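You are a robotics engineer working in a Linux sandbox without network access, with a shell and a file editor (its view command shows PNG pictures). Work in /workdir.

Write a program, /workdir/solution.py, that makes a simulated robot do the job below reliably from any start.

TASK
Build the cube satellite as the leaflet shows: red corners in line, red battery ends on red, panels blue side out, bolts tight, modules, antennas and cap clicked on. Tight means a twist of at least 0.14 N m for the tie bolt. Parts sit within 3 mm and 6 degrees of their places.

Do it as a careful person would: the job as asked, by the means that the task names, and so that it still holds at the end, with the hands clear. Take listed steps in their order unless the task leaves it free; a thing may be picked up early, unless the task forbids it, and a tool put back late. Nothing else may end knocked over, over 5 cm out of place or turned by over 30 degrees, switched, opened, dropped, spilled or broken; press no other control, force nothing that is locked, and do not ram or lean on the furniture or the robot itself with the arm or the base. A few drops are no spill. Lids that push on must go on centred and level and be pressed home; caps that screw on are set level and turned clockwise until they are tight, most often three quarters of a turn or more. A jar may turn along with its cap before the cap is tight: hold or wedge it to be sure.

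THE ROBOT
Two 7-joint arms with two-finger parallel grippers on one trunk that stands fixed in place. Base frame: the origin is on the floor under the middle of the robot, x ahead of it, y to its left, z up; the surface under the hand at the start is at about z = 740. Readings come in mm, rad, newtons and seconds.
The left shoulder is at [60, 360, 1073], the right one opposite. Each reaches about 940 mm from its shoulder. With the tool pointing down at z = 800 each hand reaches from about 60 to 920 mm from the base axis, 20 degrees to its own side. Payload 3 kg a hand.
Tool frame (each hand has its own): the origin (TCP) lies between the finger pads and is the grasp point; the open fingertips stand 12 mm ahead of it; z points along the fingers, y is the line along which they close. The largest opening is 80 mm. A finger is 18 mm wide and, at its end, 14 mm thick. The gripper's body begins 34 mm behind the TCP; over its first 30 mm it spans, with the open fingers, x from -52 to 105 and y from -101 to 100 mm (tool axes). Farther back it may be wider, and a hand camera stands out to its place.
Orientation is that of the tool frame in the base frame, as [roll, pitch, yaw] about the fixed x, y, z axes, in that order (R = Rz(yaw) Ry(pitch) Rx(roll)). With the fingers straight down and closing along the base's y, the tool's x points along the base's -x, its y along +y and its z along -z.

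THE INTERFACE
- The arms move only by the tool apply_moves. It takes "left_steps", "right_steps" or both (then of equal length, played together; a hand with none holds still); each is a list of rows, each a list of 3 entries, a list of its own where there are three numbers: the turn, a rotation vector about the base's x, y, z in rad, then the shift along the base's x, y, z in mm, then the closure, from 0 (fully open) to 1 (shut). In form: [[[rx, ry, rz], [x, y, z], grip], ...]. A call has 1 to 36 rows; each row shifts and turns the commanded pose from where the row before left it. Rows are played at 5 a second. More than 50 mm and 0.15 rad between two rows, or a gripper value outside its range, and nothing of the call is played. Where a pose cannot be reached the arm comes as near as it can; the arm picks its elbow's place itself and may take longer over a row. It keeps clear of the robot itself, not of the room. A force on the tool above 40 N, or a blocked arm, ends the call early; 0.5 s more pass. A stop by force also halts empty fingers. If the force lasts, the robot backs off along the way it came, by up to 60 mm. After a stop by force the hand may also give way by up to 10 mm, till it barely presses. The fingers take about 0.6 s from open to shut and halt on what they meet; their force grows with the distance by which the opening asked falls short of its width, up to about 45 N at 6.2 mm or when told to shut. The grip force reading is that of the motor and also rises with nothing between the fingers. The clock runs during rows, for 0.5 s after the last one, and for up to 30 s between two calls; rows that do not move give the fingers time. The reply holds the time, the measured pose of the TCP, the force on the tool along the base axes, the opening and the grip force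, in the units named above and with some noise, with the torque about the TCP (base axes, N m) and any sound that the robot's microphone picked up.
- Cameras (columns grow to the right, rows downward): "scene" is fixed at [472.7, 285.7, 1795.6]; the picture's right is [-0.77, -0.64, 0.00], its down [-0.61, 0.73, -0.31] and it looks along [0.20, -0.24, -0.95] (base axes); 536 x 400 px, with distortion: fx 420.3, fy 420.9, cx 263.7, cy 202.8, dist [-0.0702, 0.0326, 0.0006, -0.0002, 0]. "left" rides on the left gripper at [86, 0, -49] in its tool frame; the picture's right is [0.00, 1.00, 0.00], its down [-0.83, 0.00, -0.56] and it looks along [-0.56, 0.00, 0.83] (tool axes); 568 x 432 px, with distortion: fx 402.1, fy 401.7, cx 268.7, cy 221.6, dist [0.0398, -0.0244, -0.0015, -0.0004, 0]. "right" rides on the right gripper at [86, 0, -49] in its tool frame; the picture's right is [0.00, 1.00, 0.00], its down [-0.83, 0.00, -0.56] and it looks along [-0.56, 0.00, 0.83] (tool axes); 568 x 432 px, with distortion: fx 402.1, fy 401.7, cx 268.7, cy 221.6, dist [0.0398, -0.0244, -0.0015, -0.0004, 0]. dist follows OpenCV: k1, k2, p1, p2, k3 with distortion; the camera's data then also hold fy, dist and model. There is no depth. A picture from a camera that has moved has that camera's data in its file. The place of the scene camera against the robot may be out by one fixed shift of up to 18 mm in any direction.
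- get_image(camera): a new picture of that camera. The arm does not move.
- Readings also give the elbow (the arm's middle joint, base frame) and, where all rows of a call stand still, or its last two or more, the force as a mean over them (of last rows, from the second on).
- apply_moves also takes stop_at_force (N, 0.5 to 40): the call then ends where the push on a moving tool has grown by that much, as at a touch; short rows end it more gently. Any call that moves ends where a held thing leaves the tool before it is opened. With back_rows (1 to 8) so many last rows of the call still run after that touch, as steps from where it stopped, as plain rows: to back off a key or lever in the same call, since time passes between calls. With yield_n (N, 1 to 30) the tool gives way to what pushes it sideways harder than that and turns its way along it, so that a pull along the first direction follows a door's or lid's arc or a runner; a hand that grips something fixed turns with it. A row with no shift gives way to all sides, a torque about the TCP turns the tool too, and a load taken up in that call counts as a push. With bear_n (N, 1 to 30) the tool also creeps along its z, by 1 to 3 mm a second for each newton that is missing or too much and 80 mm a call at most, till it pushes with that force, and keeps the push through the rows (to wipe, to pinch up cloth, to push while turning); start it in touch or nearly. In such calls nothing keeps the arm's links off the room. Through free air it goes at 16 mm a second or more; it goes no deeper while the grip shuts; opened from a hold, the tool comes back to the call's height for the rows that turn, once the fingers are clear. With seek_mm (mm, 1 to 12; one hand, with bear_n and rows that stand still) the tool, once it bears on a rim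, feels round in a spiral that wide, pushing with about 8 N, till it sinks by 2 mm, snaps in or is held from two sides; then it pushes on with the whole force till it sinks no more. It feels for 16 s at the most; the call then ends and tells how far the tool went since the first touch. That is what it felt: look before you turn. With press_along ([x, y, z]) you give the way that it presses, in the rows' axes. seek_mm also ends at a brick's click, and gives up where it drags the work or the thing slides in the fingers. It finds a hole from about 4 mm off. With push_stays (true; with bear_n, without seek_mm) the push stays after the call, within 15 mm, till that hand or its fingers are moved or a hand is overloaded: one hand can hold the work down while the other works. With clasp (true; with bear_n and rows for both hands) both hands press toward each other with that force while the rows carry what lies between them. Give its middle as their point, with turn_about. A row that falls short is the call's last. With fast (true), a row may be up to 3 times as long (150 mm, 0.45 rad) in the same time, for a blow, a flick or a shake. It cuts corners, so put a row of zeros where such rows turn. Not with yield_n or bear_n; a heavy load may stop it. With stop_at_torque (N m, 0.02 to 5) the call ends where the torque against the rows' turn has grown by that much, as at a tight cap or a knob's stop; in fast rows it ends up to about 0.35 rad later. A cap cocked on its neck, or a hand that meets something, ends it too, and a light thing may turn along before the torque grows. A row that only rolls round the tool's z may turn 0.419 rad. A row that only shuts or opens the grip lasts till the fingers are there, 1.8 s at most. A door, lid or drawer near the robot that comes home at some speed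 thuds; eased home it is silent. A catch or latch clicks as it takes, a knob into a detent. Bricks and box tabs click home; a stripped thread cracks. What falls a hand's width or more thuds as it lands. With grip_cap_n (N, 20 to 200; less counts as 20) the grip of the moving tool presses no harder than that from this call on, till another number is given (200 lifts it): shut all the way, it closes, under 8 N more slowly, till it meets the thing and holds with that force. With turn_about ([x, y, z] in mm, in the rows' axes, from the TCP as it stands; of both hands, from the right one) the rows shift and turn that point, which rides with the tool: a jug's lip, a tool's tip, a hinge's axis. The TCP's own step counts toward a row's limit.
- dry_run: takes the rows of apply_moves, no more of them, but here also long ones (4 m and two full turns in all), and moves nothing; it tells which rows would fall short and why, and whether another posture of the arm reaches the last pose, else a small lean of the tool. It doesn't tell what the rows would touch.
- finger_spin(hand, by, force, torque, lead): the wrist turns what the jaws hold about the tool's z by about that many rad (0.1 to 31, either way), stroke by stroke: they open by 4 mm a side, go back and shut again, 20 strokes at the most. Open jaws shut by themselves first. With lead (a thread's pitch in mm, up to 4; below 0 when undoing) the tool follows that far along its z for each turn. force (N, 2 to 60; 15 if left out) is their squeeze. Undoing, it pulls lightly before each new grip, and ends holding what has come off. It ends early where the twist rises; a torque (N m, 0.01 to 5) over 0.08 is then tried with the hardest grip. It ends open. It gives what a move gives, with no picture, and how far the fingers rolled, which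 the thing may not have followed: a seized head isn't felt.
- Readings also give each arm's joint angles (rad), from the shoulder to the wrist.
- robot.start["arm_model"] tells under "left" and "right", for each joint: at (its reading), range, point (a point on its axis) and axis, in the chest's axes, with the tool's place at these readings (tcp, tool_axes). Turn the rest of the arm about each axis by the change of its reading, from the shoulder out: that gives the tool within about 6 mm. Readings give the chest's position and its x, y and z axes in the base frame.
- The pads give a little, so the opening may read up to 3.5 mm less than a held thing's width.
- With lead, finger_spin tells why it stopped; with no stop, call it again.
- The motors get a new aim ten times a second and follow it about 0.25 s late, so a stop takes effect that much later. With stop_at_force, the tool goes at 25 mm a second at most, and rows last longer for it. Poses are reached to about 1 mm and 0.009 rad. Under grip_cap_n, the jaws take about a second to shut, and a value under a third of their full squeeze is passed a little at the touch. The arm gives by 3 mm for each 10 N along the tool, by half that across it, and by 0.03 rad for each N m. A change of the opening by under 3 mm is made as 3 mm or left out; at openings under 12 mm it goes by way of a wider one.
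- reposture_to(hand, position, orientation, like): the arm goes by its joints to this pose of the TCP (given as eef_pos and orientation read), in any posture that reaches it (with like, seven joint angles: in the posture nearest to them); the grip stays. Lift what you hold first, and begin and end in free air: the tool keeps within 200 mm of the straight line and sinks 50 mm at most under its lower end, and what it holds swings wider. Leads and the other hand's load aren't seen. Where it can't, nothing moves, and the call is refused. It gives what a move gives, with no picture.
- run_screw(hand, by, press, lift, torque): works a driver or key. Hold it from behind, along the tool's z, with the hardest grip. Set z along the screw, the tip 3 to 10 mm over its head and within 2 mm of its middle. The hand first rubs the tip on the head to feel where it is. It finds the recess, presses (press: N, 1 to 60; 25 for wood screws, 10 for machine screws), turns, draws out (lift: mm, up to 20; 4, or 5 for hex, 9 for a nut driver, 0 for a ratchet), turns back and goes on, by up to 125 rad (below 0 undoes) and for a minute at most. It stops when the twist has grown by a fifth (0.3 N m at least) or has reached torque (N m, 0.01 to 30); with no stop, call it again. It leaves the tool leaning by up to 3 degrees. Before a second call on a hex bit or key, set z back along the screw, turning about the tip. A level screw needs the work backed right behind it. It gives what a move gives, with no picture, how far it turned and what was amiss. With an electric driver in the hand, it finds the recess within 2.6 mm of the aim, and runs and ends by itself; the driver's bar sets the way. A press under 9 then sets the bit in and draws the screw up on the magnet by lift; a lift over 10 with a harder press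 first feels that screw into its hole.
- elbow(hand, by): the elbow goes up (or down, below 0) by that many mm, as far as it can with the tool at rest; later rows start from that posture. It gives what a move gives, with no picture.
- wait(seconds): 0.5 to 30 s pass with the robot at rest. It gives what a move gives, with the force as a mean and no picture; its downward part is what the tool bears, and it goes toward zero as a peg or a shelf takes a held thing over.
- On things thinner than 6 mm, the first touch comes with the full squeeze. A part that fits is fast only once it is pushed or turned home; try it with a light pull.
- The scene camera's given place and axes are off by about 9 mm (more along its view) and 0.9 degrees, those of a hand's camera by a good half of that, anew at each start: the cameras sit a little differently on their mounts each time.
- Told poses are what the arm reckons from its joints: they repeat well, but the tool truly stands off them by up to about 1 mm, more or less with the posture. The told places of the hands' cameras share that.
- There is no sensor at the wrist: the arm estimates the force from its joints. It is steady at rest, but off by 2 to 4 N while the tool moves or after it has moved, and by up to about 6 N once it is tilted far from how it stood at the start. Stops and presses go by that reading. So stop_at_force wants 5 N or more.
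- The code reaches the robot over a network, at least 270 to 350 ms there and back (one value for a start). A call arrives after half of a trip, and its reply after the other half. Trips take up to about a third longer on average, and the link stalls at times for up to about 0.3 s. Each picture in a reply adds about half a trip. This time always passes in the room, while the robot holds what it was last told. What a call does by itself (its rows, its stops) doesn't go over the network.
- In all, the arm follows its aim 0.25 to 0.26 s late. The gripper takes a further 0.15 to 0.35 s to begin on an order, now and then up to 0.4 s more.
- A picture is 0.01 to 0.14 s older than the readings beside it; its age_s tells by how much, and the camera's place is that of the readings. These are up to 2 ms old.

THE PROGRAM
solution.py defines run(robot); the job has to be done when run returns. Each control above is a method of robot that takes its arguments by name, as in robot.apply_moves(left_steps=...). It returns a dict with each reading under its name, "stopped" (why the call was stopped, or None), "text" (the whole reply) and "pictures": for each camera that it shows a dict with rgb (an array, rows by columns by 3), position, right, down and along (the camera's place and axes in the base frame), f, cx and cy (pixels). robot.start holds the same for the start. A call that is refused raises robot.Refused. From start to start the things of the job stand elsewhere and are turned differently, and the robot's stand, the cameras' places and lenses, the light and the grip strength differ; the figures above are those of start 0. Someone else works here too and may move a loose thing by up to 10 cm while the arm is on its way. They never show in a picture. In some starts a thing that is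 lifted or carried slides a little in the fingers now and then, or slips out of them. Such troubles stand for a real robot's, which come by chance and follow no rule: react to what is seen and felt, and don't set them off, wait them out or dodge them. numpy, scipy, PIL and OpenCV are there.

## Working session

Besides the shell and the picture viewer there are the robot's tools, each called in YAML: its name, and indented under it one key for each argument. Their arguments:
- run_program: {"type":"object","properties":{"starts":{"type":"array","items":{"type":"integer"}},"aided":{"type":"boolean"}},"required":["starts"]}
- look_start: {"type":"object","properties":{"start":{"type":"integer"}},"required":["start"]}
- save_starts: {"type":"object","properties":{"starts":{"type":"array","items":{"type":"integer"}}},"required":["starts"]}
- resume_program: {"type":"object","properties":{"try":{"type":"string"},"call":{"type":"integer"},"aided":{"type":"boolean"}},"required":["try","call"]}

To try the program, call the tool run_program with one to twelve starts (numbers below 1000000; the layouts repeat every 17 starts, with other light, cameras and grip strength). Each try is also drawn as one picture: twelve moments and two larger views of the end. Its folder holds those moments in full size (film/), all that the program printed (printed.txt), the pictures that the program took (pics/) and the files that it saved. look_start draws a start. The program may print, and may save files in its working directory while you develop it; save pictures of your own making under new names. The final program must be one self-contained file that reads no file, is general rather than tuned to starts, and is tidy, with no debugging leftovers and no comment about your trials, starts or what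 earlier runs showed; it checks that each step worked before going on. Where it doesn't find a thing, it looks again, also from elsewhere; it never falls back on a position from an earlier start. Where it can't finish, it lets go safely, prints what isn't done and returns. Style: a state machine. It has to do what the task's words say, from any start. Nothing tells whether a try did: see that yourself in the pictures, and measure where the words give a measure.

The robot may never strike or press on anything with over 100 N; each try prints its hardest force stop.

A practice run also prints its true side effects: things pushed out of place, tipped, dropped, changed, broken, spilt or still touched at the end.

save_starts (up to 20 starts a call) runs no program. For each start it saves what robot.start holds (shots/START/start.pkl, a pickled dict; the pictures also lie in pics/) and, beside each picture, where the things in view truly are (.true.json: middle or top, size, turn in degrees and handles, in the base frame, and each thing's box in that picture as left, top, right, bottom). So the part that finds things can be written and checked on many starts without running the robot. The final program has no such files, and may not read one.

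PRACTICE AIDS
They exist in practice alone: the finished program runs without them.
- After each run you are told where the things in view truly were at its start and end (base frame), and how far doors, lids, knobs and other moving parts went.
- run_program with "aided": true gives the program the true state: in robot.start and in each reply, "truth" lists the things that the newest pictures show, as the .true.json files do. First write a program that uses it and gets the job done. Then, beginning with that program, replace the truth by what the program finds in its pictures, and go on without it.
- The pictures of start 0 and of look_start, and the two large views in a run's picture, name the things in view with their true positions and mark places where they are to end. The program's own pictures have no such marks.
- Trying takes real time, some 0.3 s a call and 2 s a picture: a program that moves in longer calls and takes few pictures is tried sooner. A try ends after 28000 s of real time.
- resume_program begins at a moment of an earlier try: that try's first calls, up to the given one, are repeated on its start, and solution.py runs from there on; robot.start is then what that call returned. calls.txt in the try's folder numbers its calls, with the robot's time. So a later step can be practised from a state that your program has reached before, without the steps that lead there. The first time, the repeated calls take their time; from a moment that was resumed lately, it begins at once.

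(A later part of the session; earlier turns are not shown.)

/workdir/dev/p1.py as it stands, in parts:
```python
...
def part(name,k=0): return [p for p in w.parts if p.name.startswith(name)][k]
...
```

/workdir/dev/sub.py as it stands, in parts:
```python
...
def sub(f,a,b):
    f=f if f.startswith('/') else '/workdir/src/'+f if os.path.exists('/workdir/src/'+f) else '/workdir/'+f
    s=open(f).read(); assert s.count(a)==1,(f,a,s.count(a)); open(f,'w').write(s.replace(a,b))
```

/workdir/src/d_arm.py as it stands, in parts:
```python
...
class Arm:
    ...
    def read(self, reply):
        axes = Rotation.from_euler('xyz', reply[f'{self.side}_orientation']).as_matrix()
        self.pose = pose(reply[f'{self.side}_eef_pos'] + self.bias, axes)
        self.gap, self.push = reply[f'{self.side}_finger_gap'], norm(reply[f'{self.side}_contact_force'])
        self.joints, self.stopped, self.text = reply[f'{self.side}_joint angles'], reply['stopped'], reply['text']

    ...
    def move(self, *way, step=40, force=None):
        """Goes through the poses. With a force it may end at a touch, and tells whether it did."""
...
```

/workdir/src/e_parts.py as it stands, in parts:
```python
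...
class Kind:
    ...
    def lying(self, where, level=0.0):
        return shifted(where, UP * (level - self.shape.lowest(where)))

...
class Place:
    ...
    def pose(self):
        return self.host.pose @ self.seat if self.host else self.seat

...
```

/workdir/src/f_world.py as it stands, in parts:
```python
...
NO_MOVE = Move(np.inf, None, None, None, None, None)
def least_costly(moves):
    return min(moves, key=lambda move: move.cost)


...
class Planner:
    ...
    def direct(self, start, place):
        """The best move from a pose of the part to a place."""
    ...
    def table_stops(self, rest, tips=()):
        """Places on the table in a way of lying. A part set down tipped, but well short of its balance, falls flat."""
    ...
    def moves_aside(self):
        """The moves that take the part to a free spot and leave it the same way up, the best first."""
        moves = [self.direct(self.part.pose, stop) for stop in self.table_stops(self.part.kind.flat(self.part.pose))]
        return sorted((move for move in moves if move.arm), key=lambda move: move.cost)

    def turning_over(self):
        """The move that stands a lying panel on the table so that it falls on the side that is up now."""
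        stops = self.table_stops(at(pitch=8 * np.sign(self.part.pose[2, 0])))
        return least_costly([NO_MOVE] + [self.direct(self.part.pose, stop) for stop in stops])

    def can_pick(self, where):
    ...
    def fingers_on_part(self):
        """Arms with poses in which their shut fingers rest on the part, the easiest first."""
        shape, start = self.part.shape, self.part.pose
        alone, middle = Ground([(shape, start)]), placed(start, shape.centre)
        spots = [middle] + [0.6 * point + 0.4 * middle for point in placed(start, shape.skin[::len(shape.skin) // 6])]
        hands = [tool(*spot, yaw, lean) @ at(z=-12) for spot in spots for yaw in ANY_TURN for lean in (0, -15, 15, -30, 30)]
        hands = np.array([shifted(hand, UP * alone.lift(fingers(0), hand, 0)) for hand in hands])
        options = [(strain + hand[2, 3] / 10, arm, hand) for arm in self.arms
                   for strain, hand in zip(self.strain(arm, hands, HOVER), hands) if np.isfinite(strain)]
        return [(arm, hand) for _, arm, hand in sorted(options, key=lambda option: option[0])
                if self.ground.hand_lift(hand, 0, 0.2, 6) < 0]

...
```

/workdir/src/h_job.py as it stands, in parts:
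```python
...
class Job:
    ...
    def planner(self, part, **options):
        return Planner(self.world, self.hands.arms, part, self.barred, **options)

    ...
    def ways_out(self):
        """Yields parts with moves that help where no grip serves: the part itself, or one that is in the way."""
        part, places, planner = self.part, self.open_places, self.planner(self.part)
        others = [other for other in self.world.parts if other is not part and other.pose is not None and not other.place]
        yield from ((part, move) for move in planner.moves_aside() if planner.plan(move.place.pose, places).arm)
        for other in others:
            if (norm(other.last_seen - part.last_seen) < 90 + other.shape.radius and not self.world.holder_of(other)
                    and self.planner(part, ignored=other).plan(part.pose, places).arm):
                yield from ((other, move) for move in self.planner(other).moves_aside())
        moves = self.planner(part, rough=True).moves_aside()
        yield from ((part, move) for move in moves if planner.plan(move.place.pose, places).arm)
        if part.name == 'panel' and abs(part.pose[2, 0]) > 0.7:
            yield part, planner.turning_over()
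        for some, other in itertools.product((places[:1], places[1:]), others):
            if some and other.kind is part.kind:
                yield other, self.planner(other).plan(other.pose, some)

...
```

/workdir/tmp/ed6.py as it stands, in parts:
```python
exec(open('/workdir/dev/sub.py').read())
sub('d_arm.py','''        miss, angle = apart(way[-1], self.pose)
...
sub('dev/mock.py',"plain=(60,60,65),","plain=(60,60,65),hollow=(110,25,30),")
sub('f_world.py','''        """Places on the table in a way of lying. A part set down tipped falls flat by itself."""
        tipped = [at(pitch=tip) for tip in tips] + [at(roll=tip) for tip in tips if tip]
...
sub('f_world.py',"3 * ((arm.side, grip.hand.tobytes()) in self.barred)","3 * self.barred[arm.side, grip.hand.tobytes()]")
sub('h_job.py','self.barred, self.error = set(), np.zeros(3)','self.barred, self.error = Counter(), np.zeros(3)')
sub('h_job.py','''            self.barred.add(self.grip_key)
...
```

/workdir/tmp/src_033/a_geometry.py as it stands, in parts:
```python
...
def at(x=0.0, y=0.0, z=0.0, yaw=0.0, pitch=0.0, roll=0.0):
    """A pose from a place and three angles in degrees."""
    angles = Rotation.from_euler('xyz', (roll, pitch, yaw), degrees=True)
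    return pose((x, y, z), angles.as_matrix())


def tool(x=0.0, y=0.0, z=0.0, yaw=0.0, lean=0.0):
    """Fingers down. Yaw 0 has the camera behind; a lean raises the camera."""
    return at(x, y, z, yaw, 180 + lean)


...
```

```bash
cd /workdir; cat src/d_arm.py src/e_parts.py; cat dev/hooks.py dev/build.py
```

```text
# -------------------------------------------------------------------- arms

OPEN = 80.0
PALM = Body([box(21, 101, (-110, -34)), box((-52, 0), 17, (-82, -45)), box((0, 112), 18, (-85, -42)),
             rod(0, 0, 46, (-207, -110)), rod(0, 0, 65, (-280, -150))])
TABLE_COLOUR = np.array([1, 0.97, 0.91])


class Mishap(Exception):
    """A step did not go as planned."""


class Slip(Mishap):
    """The part has left the fingers."""


class Arm:
    """One arm with its fingers and its camera."""

    def __init__(self, robot, side):
        self.robot, self.side = robot, side
        self.sign = 1 if side == 'left' else -1
        self.shoulder = np.add(robot.start['chest position'], robot.start['arm_model'][side]['point'][0])
        self.home = tool(*(self.shoulder + (575, 190 * self.sign, -70)))
        self.mount, self.bias = MOUNT, np.zeros(3)
        self.read(robot.start)
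        self.aim, self.opening, self.first_joints = self.pose, OPEN, self.joints
        self.parked = self.clicked = False
        gain = TABLE_COLOUR / np.median(robot.start['pictures'][side]['rgb'].reshape(-1, 3), axis=0).clip(1)
        self.gain = gain / gain.mean()

    def read(self, reply):
        axes = Rotation.from_euler('xyz', reply[f'{self.side}_orientation']).as_matrix()
        self.pose = pose(reply[f'{self.side}_eef_pos'] + self.bias, axes)
        self.gap, self.push = reply[f'{self.side}_finger_gap'], norm(reply[f'{self.side}_contact_force'])
        self.joints, self.stopped, self.text = reply[f'{self.side}_joint angles'], reply['stopped'], reply['text']

    def call(self, control, **arguments):
        try:
            self.read(getattr(self.robot, control)(**arguments))
        except self.robot.Refused as refusal:
            raise Mishap(f'{control} was refused: {refusal}') from refusal
        self.clicked |= bool(re.search('heard.*(snap|click)', self.text))

    def play(self, rows, **options):
        self.call('apply_moves', **{f'{self.side}_steps': rows}, **options)

    def correct_by(self, shift):
        """Adds a shift to all readings of the hand's place from now on."""
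        self.bias, self.pose, self.aim = self.bias + shift, shifted(self.pose, shift), shifted(self.aim, shift)

    def look(self):
        raw = self.robot.get_image(camera=self.side)['pictures'][self.side]
        return Picture(raw, self.pose, self.mount, self.gain, self.gap)

    def slack(self, hands):
        """How many mm of reach are left at these poses of the hand."""
        along = hands[..., :3, 2]
        wrist = hands[..., :3, 3] - 207 * along - self.shoulder
        axial = (wrist * along).sum(-1)
        return 719 - np.hypot(axial, norm(wrist - axial[..., None] * along, axis=-1) - 88)

    def roll(self, hands):
        """The hand's yaw as the wrist can take it, and how far that is from the middle of its range."""
        wrist = hands[..., :3, 3] - 207 * hands[..., :3, 2] - self.shoulder
        middle = np.degrees(np.arctan2(wrist[..., 1], wrist[..., 0])) - 45 * self.sign
        yaw = np.degrees(np.arctan2(-hands[..., 1, 0] - hands[..., 0, 1], hands[..., 1, 1] - hands[..., 0, 0]))
        roll = (yaw - middle + 180) % 360 - 180
        return middle + roll, roll

    def strain(self, hands, rise=0.0):
        """How awkward these poses are, also when raised; endless where they are out of reach."""
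        slack = np.minimum(self.slack(hands), self.slack(shifted(hands, UP * rise)))
        yaw, roll = self.roll(hands)
        lean = 180 - tilt_of(hands)
        strain = ((lean / 30) ** 2 + np.maximum(20 - slack, 0) / 10 + np.maximum(abs(roll) - 135, 0) / 25
                  + 0.15 * (1 - np.cos(np.radians(yaw))))
        return np.where((slack > 5) & (abs(roll) < 163) & (lean < 55), strain, np.inf)

    def between(self, a, b, step, angle=0.14):
        """Evenly spaced poses after a and up to b."""
        ends = []
        for hand in (a, b):
            yaw = self.roll(hand)[0]
            lean = turn_of(hand[:3, :3] @ tool(yaw=yaw)[:3, :3].T)
            ends.append(np.r_[hand[:3, 3], lean, yaw])
        change = ends[1] - ends[0]
        turns = norm(change[3:6]) + abs(np.radians(change[6]))
        count = int(np.ceil(max(norm(change[:3]) / step, turns / angle, 1)))
        return [pose(mix[:3], turn(mix[3:6]) @ tool(yaw=mix[6])[:3, :3])
                for mix in np.linspace(*ends, count + 1)[1:]]

    def rows(self, way, step, angle=0.145):
        poses = [self.aim]
        for goal in way:
            poses += self.between(poses[-1], goal, step, angle)
        return [[turn_of(b[:3, :3] @ a[:3, :3].T).tolist(), (b[:3, 3] - a[:3, 3]).tolist(), 1 - self.opening / OPEN]
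                for a, b in zip(poses, poses[1:])]

    def reaches(self, *way):
        rows = self.rows(way, 250, 0.7)
        try:
            return 'fall short' not in self.robot.dry_run(**{f'{self.side}_steps': rows})['text']
        except self.robot.Refused:
            return True

    def move(self, *way, step=40, force=None):
        """Goes through the poses. With a force it may end at a touch, and tells whether it did."""
        rows = self.rows(way + way[-1:], step)
        options = {'stop_at_force': force} if force else {}
        for first in range(0, len(rows), 36):
            self.play(rows[first:first + 36], **options)
            if self.stopped:
                self.aim = self.pose
                if 'left the tool' in self.stopped:
                    raise Slip(self.stopped)
                if force and 'force' in self.stopped:
                    return True
                raise Mishap(self.stopped)
        miss, angle = apart(way[-1], self.pose)
        if self.push > 9 or force and miss > 2.5 and 'out of reach' not in self.text:
            self.aim = way[-1]
            if force:
                return True
        else:
            self.aim = self.pose if miss > 2.5 else halfway(way[-1], self.pose)
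        if miss > 6 or angle > 4:
            raise Mishap('the hand did not arrive')
        return False

    def is_wound_up(self):
        """Whether the shoulder's joints have run far round, so that they may come to their ends."""
        return abs(self.joints[1]) > 0.3 and max(abs(self.joints[0]), abs(self.joints[2])) > 1.9

    def unwind(self):
        """Takes a posture like the first one, with the hand where it is."""
        angles = Rotation.from_matrix(self.aim[:3, :3]).as_euler('xyz')
        self.call('reposture_to', hand=self.side, position=(self.aim[:3, 3] - self.bias).tolist(),
                  orientation=angles.tolist(), like=list(self.first_joints))
        self.aim = self.pose

    def rise(self, by, step=25):
        self.move(shifted(self.aim, UP * by), step=step)

    def wipe(self, shift, force):
        """Moves sideways while it bears down on what it touches, then lifts off."""
        self.play(self.rows([shifted(self.aim, shift)], 7.5), bear_n=force, press_along=[0, 0, -1])
        self.play(self.rows([shifted(self.aim, UP * 15)], 5))
        self.aim = self.pose

    def jaws(self, opening):
        self.opening = opening
        self.play([[[0, 0, 0], [0, 0, 0], 1 - opening / OPEN]] * 3)
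        if self.stopped:
            self.aim = self.pose

    def spin(self, by, torque, pitch):
        """Turns a bolt clockwise with the fingers. Tells how far, and the twist that it met."""
        self.call('finger_spin', hand=self.side, by=by, force=15, torque=torque, lead=pitch)
        self.aim, self.opening = self.pose, min(self.gap, OPEN)
        rolled, twist = (float(found[1]) if found else 0.0 for found in (
            re.search(r'rolled: (-?[\d.]+)', self.text), re.search(r'at about ([\d.]+) N m', self.text)))
        return rolled, torque if 'rose to the torque' in self.text else twist


# ------------------------------------------------------------------- parts

# hand is the tool's pose in the part's frame. A rough grip lets the part square up between the jaws.
# For a thin grip the fingertips go down to what the part lies on.
Grip = namedtuple('Grip', 'hand width opening cost rough thin', defaults=[False, False])
HALF_TURN = (0, 180)
ANY_TURN = range(0, 360, 15)
# The shut fingers with the lower side of their tips on a point, and the fingers around a bolt's head.
PUSHES = np.array([tool(yaw=yaw, lean=lean) @ at(6 * np.sign(lean), 0, -12)
                   for yaw in ANY_TURN for lean in (0, -8, 8, -14, 14, -20, 20)])
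TURNING = np.array([tool(z=114, yaw=yaw, lean=lean) for yaw in ANY_TURN for lean in (0, -3, -4, -5, -7)])


def grips(frame, leans, width, opening, cost=0.0, back=None):
    """Grips that close along the frame's y and lean about it, the camera on either side.

    The fingertips end level with the frame or, given back, the pads are that far behind its origin.
    A raised camera is preferred: it sees best where a part stands over its place.
    """
    result = []
    for yaw, lean in itertools.product(HALF_TURN, leans):
        hand, angle = tool(yaw=yaw, lean=lean), np.radians(lean)
        hand = hand @ at(z=-3.5 - (back or 0))
        if back is None:
            hand = shifted(hand, UP * (8.5 * np.cos(angle) + 8.75 * abs(np.sin(angle))))
        result.append(Grip(frame @ hand, width, opening, cost + (0.4 - lean / 40) * (lean < 0)))
    return result


def rough_grips(shape, where):
    """Grips from above on a small part just as it lies, squarely or not, by its middle or near an end."""
    points, middle, options = placed(where, shape.skin), placed(where, shape.centre), []
    for yaw, along, depth in itertools.product(range(0, 180, 15), (0, -18, 18), (13, 8)):
        frame = at(*middle[:2], 0, yaw) @ at(along)
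        x, y, z = placed(inv(frame), points).T
        level = max(z[abs(x) < 9].max(initial=0) - depth, TABLE + 2)
        spanned, pinched = y[abs(x) < 9], y[(abs(x) < 9) & (z > level + 2)]
        if min(x.max(), -x.min()) > 6 and len(pinched) and np.ptp(pinched) > np.ptp(spanned) - 0.7:
            frame = inv(where) @ frame @ at(0, (spanned.min() + spanned.max()) / 2, level)
            options.append((round(np.ptp(spanned)), frame, abs(along) / 20 + 8 / depth))
    least = min([width for width, _, _ in options] + [45])
    return [grip._replace(rough=True) for width, frame, cost in options if width < least + 20
            for grip in grips(frame, (0, -15, 15, -30, 30, -42, 42), width, width + 8, cost + (width - least) / 15)]


class Kind:
    """A kind of part: how it is gripped, which turns leave it the same and how it can lie on the table.

    ways_up are pairs of pitch and roll, the usual one first.
    """

    def __init__(self, name, shape, all_grips, spins=(at(),), ways_up=((0, 0),), clicks=False):
        self.name, self.shape, self.grips, self.clicks = name, shape, all_grips, clicks
        self.spins, self.is_round = np.array(spins), len(spins) > 2
        self.rests = [self.lying(at(pitch=pitch, roll=roll)) for pitch, roll in ways_up]
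        self.leanings = [self.lying(at(pitch=tip) @ at(yaw=yaw) @ rest)
                         for rest in self.rests[1:] or self.rests for tip in (18, 36, 54, 72) for yaw in range(0, 360, 45)]

    def lying(self, where, level=0.0):
        return shifted(where, UP * (level - self.shape.lowest(where)))

    def flat(self, where):
        """The nearest pose in which the part rests on the table. It does not stay on end if it can lie."""
        rests = self.rests[1:] if self.shape.radius > 35 and self.rests[1:] else self.rests
        up = max(((rest @ spin)[2, :3] for rest in rests for spin in self.spins), key=lambda up: up @ where[2, :3])
        axes = Rotation.align_vectors([UP], [where[:3, :3] @ up])[0].as_matrix() @ where[:3, :3]
        return self.lying(pose(placed(where, self.shape.centre) - axes @ self.shape.centre, axes), TABLE)

    def levelled(self, where):
        """The same pose; a round part on its side is rolled until its x is level."""
        if not self.is_round or abs(where[2, 2]) > 0.7:
            return where
        x = unit(np.cross(UP, where[:3, 2]))
        return pose(where[:3, 3], np.transpose([x, np.cross(where[:3, 2], x), where[:3, 2]]))

    def unspun(self, where, before):
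        """A newly fitted pose, or its twin that is turned most like the pose before."""
        if not self.is_round:
            return min(where @ self.spins, key=lambda twin: apart(twin, before)[1])
        return pose(where[:3, 3], turn(np.cross(before[:3, 2], where[:3, 2])) @ before[:3, :3])

    def apart(self, a, b):
        """The shift of the middle from pose b to a and the angle between them, but for the part's symmetry."""
        shift = placed(a, self.shape.centre) - placed(b, self.shape.centre)
        if self.is_round:
            return shift, tilt_of(inv(a) @ b)
        return shift, min(apart(a, b @ spin)[1] for spin in self.spins)


def kinds(shapes):
    slight, any_way = (0, -10, 10, -20, 20), [*range(-180, 180, 10), -25, 25, -35, 35]
    steep = (0, -6, 6, -12, 12, -18, 18, -24, 24, -30, 30, -36, 36, -42, 42)
    sink = grips(at(12, 0, 9.5, 90), slight, 20, 32) + grips(at(20, 0, 12), steep, 36, 39, 1.2)
    block = grips(at(z=10), any_way, 30, 44, back=6) + grips(at(z=10, yaw=90), any_way, 16, 30, 1.5, back=6.5)
    lying = at(roll=-90) @ at(z=-5.5)
    sides = ((0, 0), (90, 0), (0, 90), (0, 180))
    two_ways, all_round = ([at(yaw=yaw) for yaw in yaws] for yaws in (HALF_TURN, ANY_TURN))
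    upright = grips(at(z=71), steep, 70.4, 77, back=0) + grips(at(0, 0, 60, 90), steep, 2, 14, 0.5)
    fallen = [grip._replace(thin=True) for side in (1, -1) for z in (73, 57, 42)
              for grip in grips(at(-0.5 * side, 0, z, 0, 90 * side), (0, -15, 15, -30, 30, 40, 47), 70.4, 79, 1)]
    return {kind.name: kind for kind in (
        Kind('yellow deck', shapes.yellow, grips(at(0, 0, 6.5, 90), slight + (-30, 30), 11.8, 28)),
        Kind('green deck', shapes.green, sink),
        Kind('blue deck', shapes.blue, sink),
        Kind('top plate', shapes.top, [grip for yaw in range(-60, 61, 15)
                                       for grip in grips(at(0, 0, 7.2, yaw), steep, 23.6, 40)]),
        Kind('orange module', shapes.orange, block, two_ways, sides, clicks=True),
        Kind('purple module', shapes.purple, block, two_ways, sides, clicks=True),
        Kind('cell', shapes.cell, grips(lying @ at(yaw=90), slight, 18, 30) + grips(lying, (0,), 64, 74, 0.5),
             all_round, ((0, 90),)),
        Kind('panel', shapes.panel, upright + fallen, (at(), at(z=82.8, roll=180)), ((0, 0), (90, 0), (-90, 0))),
        Kind('bolt', shapes.bolt, grips(at(z=98.5), steep[:9], 19.4, 30)
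             + grips(at(z=105.5), (-40, 40), 19.4, 34, 2, back=6), all_round, ((0, 0), (0, 86))),
        Kind('cap', shapes.cap, grips(at(z=8), any_way, 29, 44, back=5.5), all_round,
             ((0, 0), (0, 180), (0, 90)), clicks=True),
        Kind('antenna', shapes.antenna, grips(at(z=37), steep[:11], 4, 22)
             + grips(at(z=11), (-44, 44), 13.4, 24, 2, back=9), all_round, ((0, 0), (0, 90)), clicks=True))}


class Thing:
    """A part, a holder or the jig. Its pose is None while it is held or not found."""

    def __init__(self, name, shape, kind=None):
        self.name, self.shape, self.kind = name, shape, kind
        self.pose = self.last_seen = self.place = None
        self.fast, self.screwed_in = False, 0.0

    def seen_at(self, where):
        self.pose = self.kind.levelled(where) if self.kind else where
        self.last_seen = placed(where, self.shape.centre)


class Place:
    """Where a part can go: seat is its pose in the host's frame, or in the base frame.

    The part begins to enter at mouth, is surely in at inside and is let go at release, all heights above the seat.
    """

    def __init__(self, kind, host, seat, mouth, release=0.0, aside=0.0):
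        self.kind, self.host, self.seat = kind, host, seat
        self.mouth, self.release, self.aside = mouth, release, aside
        self.inside = min((mouth + release) / 2 + 0.6 * kind.clicks, release + 8)
        self.leeway = THREAD + 2 if kind.name == 'bolt' else 1.8

    @property
    def pose(self):
        return self.host.pose @ self.seat if self.host else self.seat

    def above(self, height):
        """The part's pose on its way in."""
        return shifted(self.pose, UP * height + self.aside * self.pose[:3, 0])

    def height_of(self, part):
        """How high a part stands above the seat, or None if it has not entered."""
        shift, angle = self.kind.apart(part.pose, self.pose)
        entered = norm(shift[:2]) < 2.5 + 0.05 * shift[2] and angle < 6 and shift[2] < self.mouth - 1
        return shift[2] if entered else None


class Holder(Thing):
    """A fixture that holds the parts of one kind at the start. play is their freedom in a slot."""

    def __init__(self, name, shape, kind, slots, mouth, release, patch, play):
        super().__init__(name, shape)
        self.holds, self.full, self.play = kind, filled(shape, kind.shape, slots, *patch), play
        self.rest = pose(axes=slots[0][:3, :3])
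        self.slots = [[Place(kind, self, pose(slot[:3, 3]) @ at(yaw=yaw) @ self.rest, mouth, release)
                       for yaw in HALF_TURN] for slot in slots]

    def seat_of(self, part):
        """The pose of the seat in which a part stands, or None."""
        for place in itertools.chain(*self.slots):
            shift, angle = part.kind.apart(part.pose, place.pose)
            if norm(shift) < 5.5 and angle < 6:
                return part.kind.unspun(place.pose, part.pose)
        return None


def leaflet(jig, parts):
    """The places of the parts, in the order of the leaflet."""
    yellow, green, blue, top, orange, purple, cell, panel, bolt, cap, antenna = (parts[name] for name in (
        'yellow deck', 'green deck', 'blue deck', 'top plate', 'orange module', 'purple module',
        'cell', 'panel', 'bolt', 'cap', 'antenna'))
    storey, socket = at(z=STOREY), at(-26, 0, 3.5)
    return [
        Place(yellow.kind, jig, at(), 5),
        *(Place(cell.kind, yellow, at(29.5 * side, 0, 12, roll=90), 14, 9.5, 1.5 * side) for side in (1, -1)),
        Place(green.kind, yellow, storey, 4.5),
        Place(orange.kind, green, socket, 5.5, 2),
        Place(blue.kind, green, storey, 4.5),
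        Place(purple.kind, blue, socket, 5.5, 2),
        *(Place(panel.kind, blue, at(yaw=yaw) @ at(-SLOT, 0, -2 * STOREY), 3 * STOREY, 36)
          for yaw in (-90, 180, 0, 90)),
        Place(top.kind, blue, storey, 4.5),
        *(Place(bolt.kind, top, at(HOLE * a, HOLE * b, -89), 95, 20) for a, b in CORNERS),
        Place(cap.kind, top, at(z=10), 11.5),
        *(Place(antenna.kind, top, at(x, 0, 6), 8) for x in (PEG, -PEG))]




# ---- development hooks
import pickle, time, traceback, sys
np.set_printoptions(precision=2, suppress=True, linewidth=220)
OUT = open(DEV.get('out', 'out.txt'), 'w'); T00 = time.time(); NOW = dict(t=0, call=0, truth=[], job=None); FITS = []; LOOKS = []
def P(*a): print(*a, file=OUT, flush=True)
def ps(T): return 'None' if T is None else '(%.1f %.1f %.1f y%.1f t%.1f)' % (*T[:3, 3], yaw_of(T), tilt_of(T))
def hs(T): return '(%.1f %.1f %.1f y%.0f l%.0f)' % (*T[:3, 3], np.degrees(np.arctan2(-T[1, 0] - T[0, 1], T[1, 1] - T[0, 0])), (180 - tilt_of(T)) * -np.sign(T[2, 0] * -1 or 1))
def name_of(shape):
    w = NOW['job'].world
    for t in w.things:
        if t.shape is shape: return t.name
        if getattr(t, 'full', None) is shape: return t.name + '+'
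class Spy:
    def __init__(s, robot): s.robot, s.start, s.Refused = robot, robot.start, robot.Refused
    def __getattr__(s, name):
        def f(**kw):
            NOW['call'] += 1
            r = getattr(s.robot, name)(**kw)
            NOW['t'] = r.get('time', NOW['t']) or NOW['t']
            t = r.get('truth')
            if t: NOW['truth'] = t.get('things', []) if isinstance(t, dict) else t
            extra = [l[:150] for l in r['text'].split('\n') if not l.startswith(('left_', 'right_', 'time', 'chest')) and 'joints allow' not in l and l.strip()]
            if name in ('apply_moves', 'finger_spin'):
                h = kw.get('hand') or ('left' if 'left_steps' in kw else 'right')
                T = pose(r[h + '_eef_pos'] + NOW['job'].hands.arms[h == 'right'].bias, Rotation.from_euler('xyz', r[h + '_orientation']).as_matrix())
                P('      #%d %s n%d%s %s gap %.1f gf %.0f F %s' % (NOW['call'], h[0], len(kw.get(h + '_steps', [])), ' f%g' % kw['stop_at_force'] if 'stop_at_force' in kw else '', hs(T), r[h + '_finger_gap'], r[h + '_gripper_force'], np.round(r[h + '_contact_force']).astype(int).tolist()), *(['q', np.round(r[h + '_joint angles'], 1)] if len(kw.get(h + '_steps', [])) > 12 else []), *extra)
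            elif name == 'reposture_to': P('      #%d REPOSTURE' % NOW['call'], r[kw['hand'] + '_joint angles']); NOW.setdefault('mishaps', []).append('unwind')
            elif name == 'dry_run' and 'every row' not in r['text']: P('      #%d dry' % NOW['call'], r['text'][:200])
            return r
        return f
_look = Arm.look
def look(s):
    p = _look(s); p.info = dict(call=NOW['call'], side=s.side, hand=p.hand, gain=s.gain, gap=s.gap)
    LOOKS.append(dict(p.info, camera=p.camera)); P('      #%d look %s %s' % (NOW['call'], s.side[0], hs(p.hand))); return p
Arm.look = look
DEPTH = [0]
def logged(name):
    inner = globals()[name]
    def f(pictures, shape, where, scene, *a, **kw):
        DEPTH[0] += 1; t = time.process_time()
        try: r = inner(pictures, shape, where, scene, *a, **kw)
        finally: DEPTH[0] -= 1
        if not DEPTH[0] and pictures:
            fits = r if name == 'search' else [r]
            if name != 'refine' or DEV.get('refine'):
                for g in fits[:2]: P('    [%d] %s %s %s e%.2f c%.2f n%d%s %.1fs' % (len(FITS), name, name_of(shape), ps(g.pose), g.edges, g.colour, g.count, '' if name == 'search' else ' d%s' % (g.pose[:3, 3] - where[:3, 3]).round(1), time.process_time() - t))
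            FITS.append(dict(f=name, pics=[dict(getattr(p, 'info', {}), camera=p.camera) for p in pictures], shape=name_of(shape), where=where, scene=[(name_of(s), T) for s, T in scene], a=a, kw=kw, fits=[tuple(g) for g in fits[:3]]))
        return r
    globals()[name] = f
for _n in ('track', 'search', 'refine'): logged(_n)
_in_fingers = in_fingers
def in_fingers(pictures, shape, expected, scene):
    DEPTH[0] += 1; t = time.process_time(); r = _in_fingers(pictures, shape, expected, scene); DEPTH[0] -= 1
    g = judge(pictures, shape, r, []); h = pictures[0].hand; c = unit(h[:3, 1] * (1, 1, 0)); fr = pose(h[:3, 3], np.transpose([np.cross(c, UP), c, UP])); L = inv(fr) @ r @ inv(expected) @ fr
    P('    [%d] track %s inhand d%s a%s e%.2f n%d %.1fs' % (len(FITS), name_of(shape), L[:3, 3].round(1), np.degrees(turn_of(L[:3, :3])).round(1), g.edges, g.count, time.process_time() - t))
    FITS.append(dict(f='track', pics=[dict(p.info, camera=p.camera, hand=p.hand) for p in pictures], shape=name_of(shape), where=expected, scene=[], fits=[tuple(g)])); return r
SNAPS = {}; AK = 'mount bias gain parked aim opening shoulder home first_joints'.split()
def snapshot(s):
    w = s.world
    return pickle.loads(pickle.dumps(dict(call=NOW['call'], area=w.area, things=[(t.pose, t.last_seen, w.places.index(t.place) if t.place else None, t.fast, t.screwed_in) for t in w.things], todo=[w.places.index(p) for p in s.todo],
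                arms=[{k: getattr(a, k) for k in AK} for a in s.hands.arms], arm=s.hands.arms.index(s.hands.arm))))
def restore(s, d):
    w = s.world; w.calibrated = True; w.area = d.get('area'); NOW['call'] = d['call']; s.todo = [w.places[i] for i in d['todo']]; s.hands.arm = s.hands.arms[d['arm']]
    for t, (t.pose, t.last_seen, i, t.fast, t.screwed_in) in ((t, v) for t, v in zip(w.things, d['things'])): t.place = None if i is None else w.places[i]
    for a, v in zip(s.hands.arms, d['arms']): a.__dict__.update(v); a.read(a.robot.start); a.aim = a.pose
    if w.area is None: w.mark_area()
    w.area = np.array([w.area.reshape(-1, 2).min(0), w.area.reshape(-1, 2).max(0)])
    if DEV.get('only'): s.todo = [w.places[i] for i in DEV['only']]
    if DEV.get('rehost'): DEV['rehost'](s)
    s.find_jig = s.choose
_step = Job.step
def step(s, state):
    P('%s t%.0f cpu%.0f rt%.0f tries %g' % (state.__name__.upper(), NOW['t'], time.process_time(), time.time() - T00, s.tries), s.part.name if s.part else '')
    if state == s.tighten and DEV.get('notight'):
        skip = [b for b in s.loose_bolts if DEV['notight'] != 2 or b.pose[0, 3] < 800 or b.pose[1, 3] > 80]
        for b in skip: b.fast = True; b.seen_at(shifted(b.pose, 4 * UP))
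        if skip: return s.choose
    before = s.mishap; nxt = _step(s, state); n = state.__name__
    if s.mishap is not before: P('  !! MISHAP', type(s.mishap).__name__, s.mishap); NOW.setdefault('mishaps', []).append('%s:%s' % (s.part.name if s.part else '', str(s.mishap)[:45]))
    if n == 'calibrate':
        for a in s.hands.arms: P('  mount', a.side, a.mount[:3, 3] - MOUNT[:3, 3], 1000 * turn_of(MOUNT[:3, :3].T @ a.mount[:3, :3]), 'jig', ps(s.world.jig.pose), 'bias', a.bias)
    if n == 'take_stock':
        for t in s.world.things: P('  ', t.name, ps(t.pose))
        if DEV.get('only'):
            s.todo = [p for i, p in enumerate(s.world.places) if i in DEV['only']]
            if DEV.get('rehost'): DEV['rehost'](s)
    if nxt == s.approach: m = s.move; P('  plan', s.part.name, ps(s.part.pose), m.arm.side, 'cost %.1f' % m.cost, 'w', m.grip.width, 'pick', hs(m.hand), 'put', hs(m.place.above(m.place.release) @ m.spin @ inv(s.part.pose) @ m.hand), 'to', ps(m.place.pose), 'FINAL' if m.place in s.todo else 'RELAY')
    if n in ('pick', 'align') and s.held is not None: P('  held', ps(s.arm.pose @ s.held), 'in hand', (s.held @ np.append(s.part.shape.centre, 1))[:3], 'feeler', s.feeler)
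    if n == 'drag': P('  dragged to', s.part.last_seen)
    if n == 'seat': P('  seat ->', getattr(nxt, '__name__', None))
    if n == 'lower' and s.held is not None:
        P('  lowered', 'BLOCKED' if nxt != s.release else 'in', 'h %.1f' % (s.arm.pose[2, 3] - s.hand_at(0)[2, 3]))
        if nxt != s.release: b = NOW.setdefault('blocked', {}); k = s.part.name.split()[0]; b[k] = b.get(k, 0) + 1
    if n in ('check', 'locate', 'tighten') and s.part.pose is not None:
        pl = s.part.place or (s.move.place if s.move else None)
        P('  rests', ps(s.part.pose), *(('vs seat', *[np.round(v, 1) for v in s.part.kind.apart(s.part.pose, pl.pose)]) if pl else ()), 'fast', s.part.fast)
    if n in ('approach', 'align', 'check', 'locate') and s.part.last_seen is not None:
        c = s.part.last_seen if s.held is None else placed(s.arm.pose @ s.held, s.part.shape.centre)
        l = [t for t in NOW['truth'] if s.part.name.split()[0] in t['name']]
        if l: t = min(l, key=lambda t: norm(t['centre'] - c)); P('  truth', t['centre'], t['yaw'], t['tilt'], 'mine', c.round(1))
    if n in ('choose', 'finish') and DEV.get('save', True): pickle.dump(FITS, open('fits.pkl', 'wb')); pickle.dump(SNAPS, open('snaps.pkl', 'wb'))
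    if nxt == s.choose and s.held is None: SNAPS[NOW['call']] = snapshot(s); P('  snap', NOW['call'])
    if DEV.get('after'): nxt = DEV['after'](s, n, nxt)
    return nxt
Job.step = step
def run(robot):
    spy = Spy(robot)
    if 'snap' in DEV:
        spy.start = dict(robot.wait(seconds=0.5), pictures={h: dict(rgb=np.ones((2, 2, 3))) for h in ('left', 'right')}, arm_model={h: dict(point=[[0, 0, 0]]) for h in ('left', 'right')}); spy.start['chest position'] = [0, 0, 0]
    job = NOW['job'] = Job(spy)
    if 'snap' in DEV: restore(job, pickle.loads(DEV['snap'])); NOW['call'] += 1
    try: job.run()
    except Exception: P(traceback.format_exc()); print('CRASH', traceback.format_exc()[-300:])
    if DEV.get('save', True): pickle.dump(FITS, open('fits.pkl', 'wb'))
    if DEV.get('save', True): pickle.dump(dict(looks=LOOKS, things=[(t.name, t.pose) for t in job.world.things]), open('looks.pkl', 'wb'))
    print('t%.0f rt%.0f' % (NOW['t'], time.time() - T00), 'blocked', NOW.get('blocked'), '| mishaps', dict(__import__('collections').Counter(NOW.get('mishaps', []))))
"""build.py [final | 'DEV dict source' | @file]"""
import glob,sys
src=''.join(open(f).read() for f in sorted(glob.glob('/workdir/src/[a-y]_*.py')))
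arg=sys.argv[1] if len(sys.argv)>1 else '{}'
if arg!='final': src+='\n\n'+(open(arg[1:]).read() if arg[0]=='@' else 'DEV = '+arg)+'\n'+open('/workdir/dev/hooks.py').read()+(open('/workdir/dev/drop2.py').read()+'DEV["after"] = forced\n' if ' p=' in (open(arg[1:]).read() if arg[0]=='@' else arg)[-300:] else '')
compile(src,'solution.py','exec'); open('/workdir/solution.py','w').write(src); print(len(src.splitlines()),'lines')
```

```bash
cd /workdir; cat > tmp/e.py <<'EOF'
exec(open('/workdir/dev/sub.py').read())
sub('f_world.py','''    def turning_over(self):
        """The move that stands a lying panel on the table so that it falls on the side that is up now."""
        stops = self.table_stops(at(pitch=8 * np.sign(self.part.pose[2, 0])))
        return least_costly([NO_MOVE] + [self.direct(self.part.pose, stop) for stop in stops])
''','''    def turning_over(self, start):
        """The move that stands a lying panel on the table so that it falls on the side that is up now."""
        stops = self.table_stops(at(pitch=8 * np.sign(start[2, 0])))
        return least_costly([NO_MOVE] + [self.direct(start, stop) for stop in stops])
''')
sub('h_job.py','''            yield part, planner.turning_over()
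''','''            yield part, planner.turning_over(part.pose)
            yield from ((part, move) for move in planner.moves_aside() if planner.turning_over(move.place.pose).arm)
''')
sub('h_job.py','''        others = [other for other in self.world.parts if other is not part and other.pose is not None and not other.place]
''','''        others = [other for other in self.world.parts if other.pose is not None and not other.place]
        others.remove(part)
''')
sub('f_world.py','''        hands = [tool(*spot, yaw, lean) @ at(z=-12) for spot in spots for yaw in ANY_TURN for lean in (0, -15, 15, -30, 30)]
''','''        hands = [tool(*spot, yaw, lean) @ at(z=-12)
                 for spot in spots for yaw in ANY_TURN for lean in (0, -15, 15, -30, 30)]
''')
sub('e_parts.py','''        self.leanings = [self.lying(at(pitch=tip) @ at(yaw=yaw) @ rest)
                         for rest in self.rests[1:] or self.rests for tip in (18, 36, 54, 72) for yaw in range(0, 360, 45)]
''','''        self.leanings = [self.lying(at(pitch=tip) @ at(yaw=yaw) @ rest) for rest in self.rests[1:] or self.rests
                         for tip in (18, 36, 54, 72) for yaw in range(0, 360, 45)]
''')
EOF
python3 tmp/e.py; awk 'length>120 {print FILENAME": "FNR": "length}' src/*.py; cat dev/mc2.py; cat dev/drop2.py; python3 -m pyflakes --version
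```

```text
"""mc2.py panel|bolt n seed: recovery from settled poses in the clutter"""
src=open('/workdir/dev/mc.py').read(); exec(src[:src.rindex("if __name__")])
from scipy.optimize import minimize
def settle(w,part,T):
    g=w.ground(part); c=placed(T,part.shape.centre)
    def po(x):
        R=turn([x[0],x[1],0])@T[:3,:3]; Q=pose(c-R@part.shape.centre,R); Q=part.kind.lying(Q,TABLE); return shifted(Q,UP*g.lift(part.shape,Q,0))
    best=min((minimize(lambda x:placed(po(x),part.shape.centre)[2],x0,method='Nelder-Mead',options=dict(xatol=.004,fatol=.05,initial_simplex=x0+np.array([[0,0],[.15,0],[0,.15]]))) for x0 in np.array([[0,0],[.3,0],[-.3,0],[0,.3],[0,-.3]])),key=lambda r:r.fun)
    return po(best.x)
def fall(w,part,pl,rng):
    a,b=part.last_seen,pl.pose[:3,3]
    while True:
        c=np.array([630,rng.uniform(a[1],b[1]),0]) if len(sys.argv)<5 else np.array([rng.uniform(630,a[0]),a[1],0]) if sys.argv[4]=='out' else np.array([rng.uniform(630,b[0]),b[1],0])
        c=c+np.r_[rng.normal(0,30,2),0]; c[0]=max(c[0],570)
        R=at(yaw=rng.uniform(0,360))@part.kind.rests[rng.integers(1,len(part.kind.rests))]
        T=settle(w,part,shifted(R,c-placed(R,part.shape.centre))); z=placed(T,part.shape.centre)[2]
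        if (part.shape.lowest(T)<TABLE+1 or z<765 or norm(c[:2]-(770,100))<25) and c[0]<890: return T
def chain(w,arms,part,pl,rng):
    log=[]; part0=part
    for k in range(9):
        todo=[p for p in w.places if p.kind is pl.kind and p not in [q.place for q in w.parts]]
        part=part0; mv=Planner(w,arms,part,Counter()).plan(part.pose,todo); how=''
        if mv.arm is None:
            j=Job.__new__(Job); j.world=w; j.part=part; j.todo=todo; j.barred=Counter(); j.hands=type('H',(),dict(arms=arms))
            part,mv=next((x for x in j.ways_out() if x[1].arm),(part,NO_MOVE)); how='aside '+('rough ' if mv.grip and mv.grip.rough else '')+('other ' if part is not part0 else '')
        if mv.arm is None:
            d=next(Planner(w,arms,part,Counter()).drags(),None)
            if d is None: return False,log
            part.seen_at(shifted(part.kind.flat(part.pose),d[2])); log.append('drag %s'%d[2][:2].round()); continue
        if mv.place in todo and part is not part0: part.seen_at(mv.place.pose); part.place=mv.place; log.append('other'); continue
        if mv.place in todo: return True,log+['final l%.0f>%.0f'%(180-tilt_of(mv.hand),180-tilt_of(mv.place.pose@mv.spin@inv(part.pose)@mv.hand))]
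        part.seen_at(mv.place.pose@mv.spin)
        if not mv.place.host: part.seen_at(part.kind.flat(part.pose))
        log.append(how+('holder' if mv.place.host else ps(part.pose)))
    return False,log
name,n=sys.argv[1],int(sys.argv[2]); rng=np.random.default_rng(int(sys.argv[3])); bad=0
for k in range(n):
    w,arms,part,pl=stage(k%17,dict(panel=7,bolt=12)[name]+rng.integers(4)); part.seen_at(fall(w,part,pl,rng)); T=part.pose; t=time.time()
    ok,log=chain(w,arms,part,pl,rng); bad+=not ok
    print('ok  ' if ok else 'FAIL',w.places.index(pl),placed(T,part.shape.centre).round(0),'up',T[2,:3].round(2),'dir %.0f'%np.degrees(np.arctan2(T[1,2],T[0,2])),log,'%.0fs'%(time.time()-t),flush=True)
print('failed',bad,'of',n)
def forced(s, n, nxt):
    if n == 'give_up' and s.todo and DEV.get('skip', True):
        NOW.setdefault('mishaps', []).append('SKIPPED ' + s.todo[0].kind.name); s.part.place = s.todo.pop(0); s.part.fast = True; s.tries = 0; s.held = None
        if s.part.pose is None: s.part.last_seen = None
        return s.choose
    if n == 'pick' and s.held is not None and not getattr(s.part, 'dropped', 0):
        s.part.dropped = 1
        rng = NOW.setdefault('rng', np.random.default_rng(int(abs(s.arm.mount[0, 3]) * 1e4) + DEV.get('seed', 0)))
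        if rng.random() < DEV['p'].get(s.part.name, 0): NOW['fuse'] = int(rng.integers(*DEV.get('rows', (4, 42))))
    if n == 'align': NOW['fuse'] = None
    return nxt
_call = Arm.call
def call(arm, control, **kw):
    rows = kw.get(arm.side + '_steps')
    if control == 'apply_moves' and NOW.get('fuse') is not None:
        if NOW['fuse'] < len(rows):
            s = NOW['job']; k = NOW['fuse']; NOW['fuse'] = None; rows = rows[:k + 2]
            for r in rows[k:]: r[2] = 1 - min(s.move.grip.width + 12, OPEN) / OPEN
            _call(arm, control, **{arm.side + '_steps': rows}); arm.aim = arm.pose; arm.jaws(min(s.move.grip.width + 12, OPEN)); arm.opening = 0
            P('  FORCED DROP', ps(arm.pose @ s.held)); raise Slip('forced')
        NOW['fuse'] -= len(rows)
    _call(arm, control, **kw)
Arm.call = call
python3.13: No module named pyflakes
```

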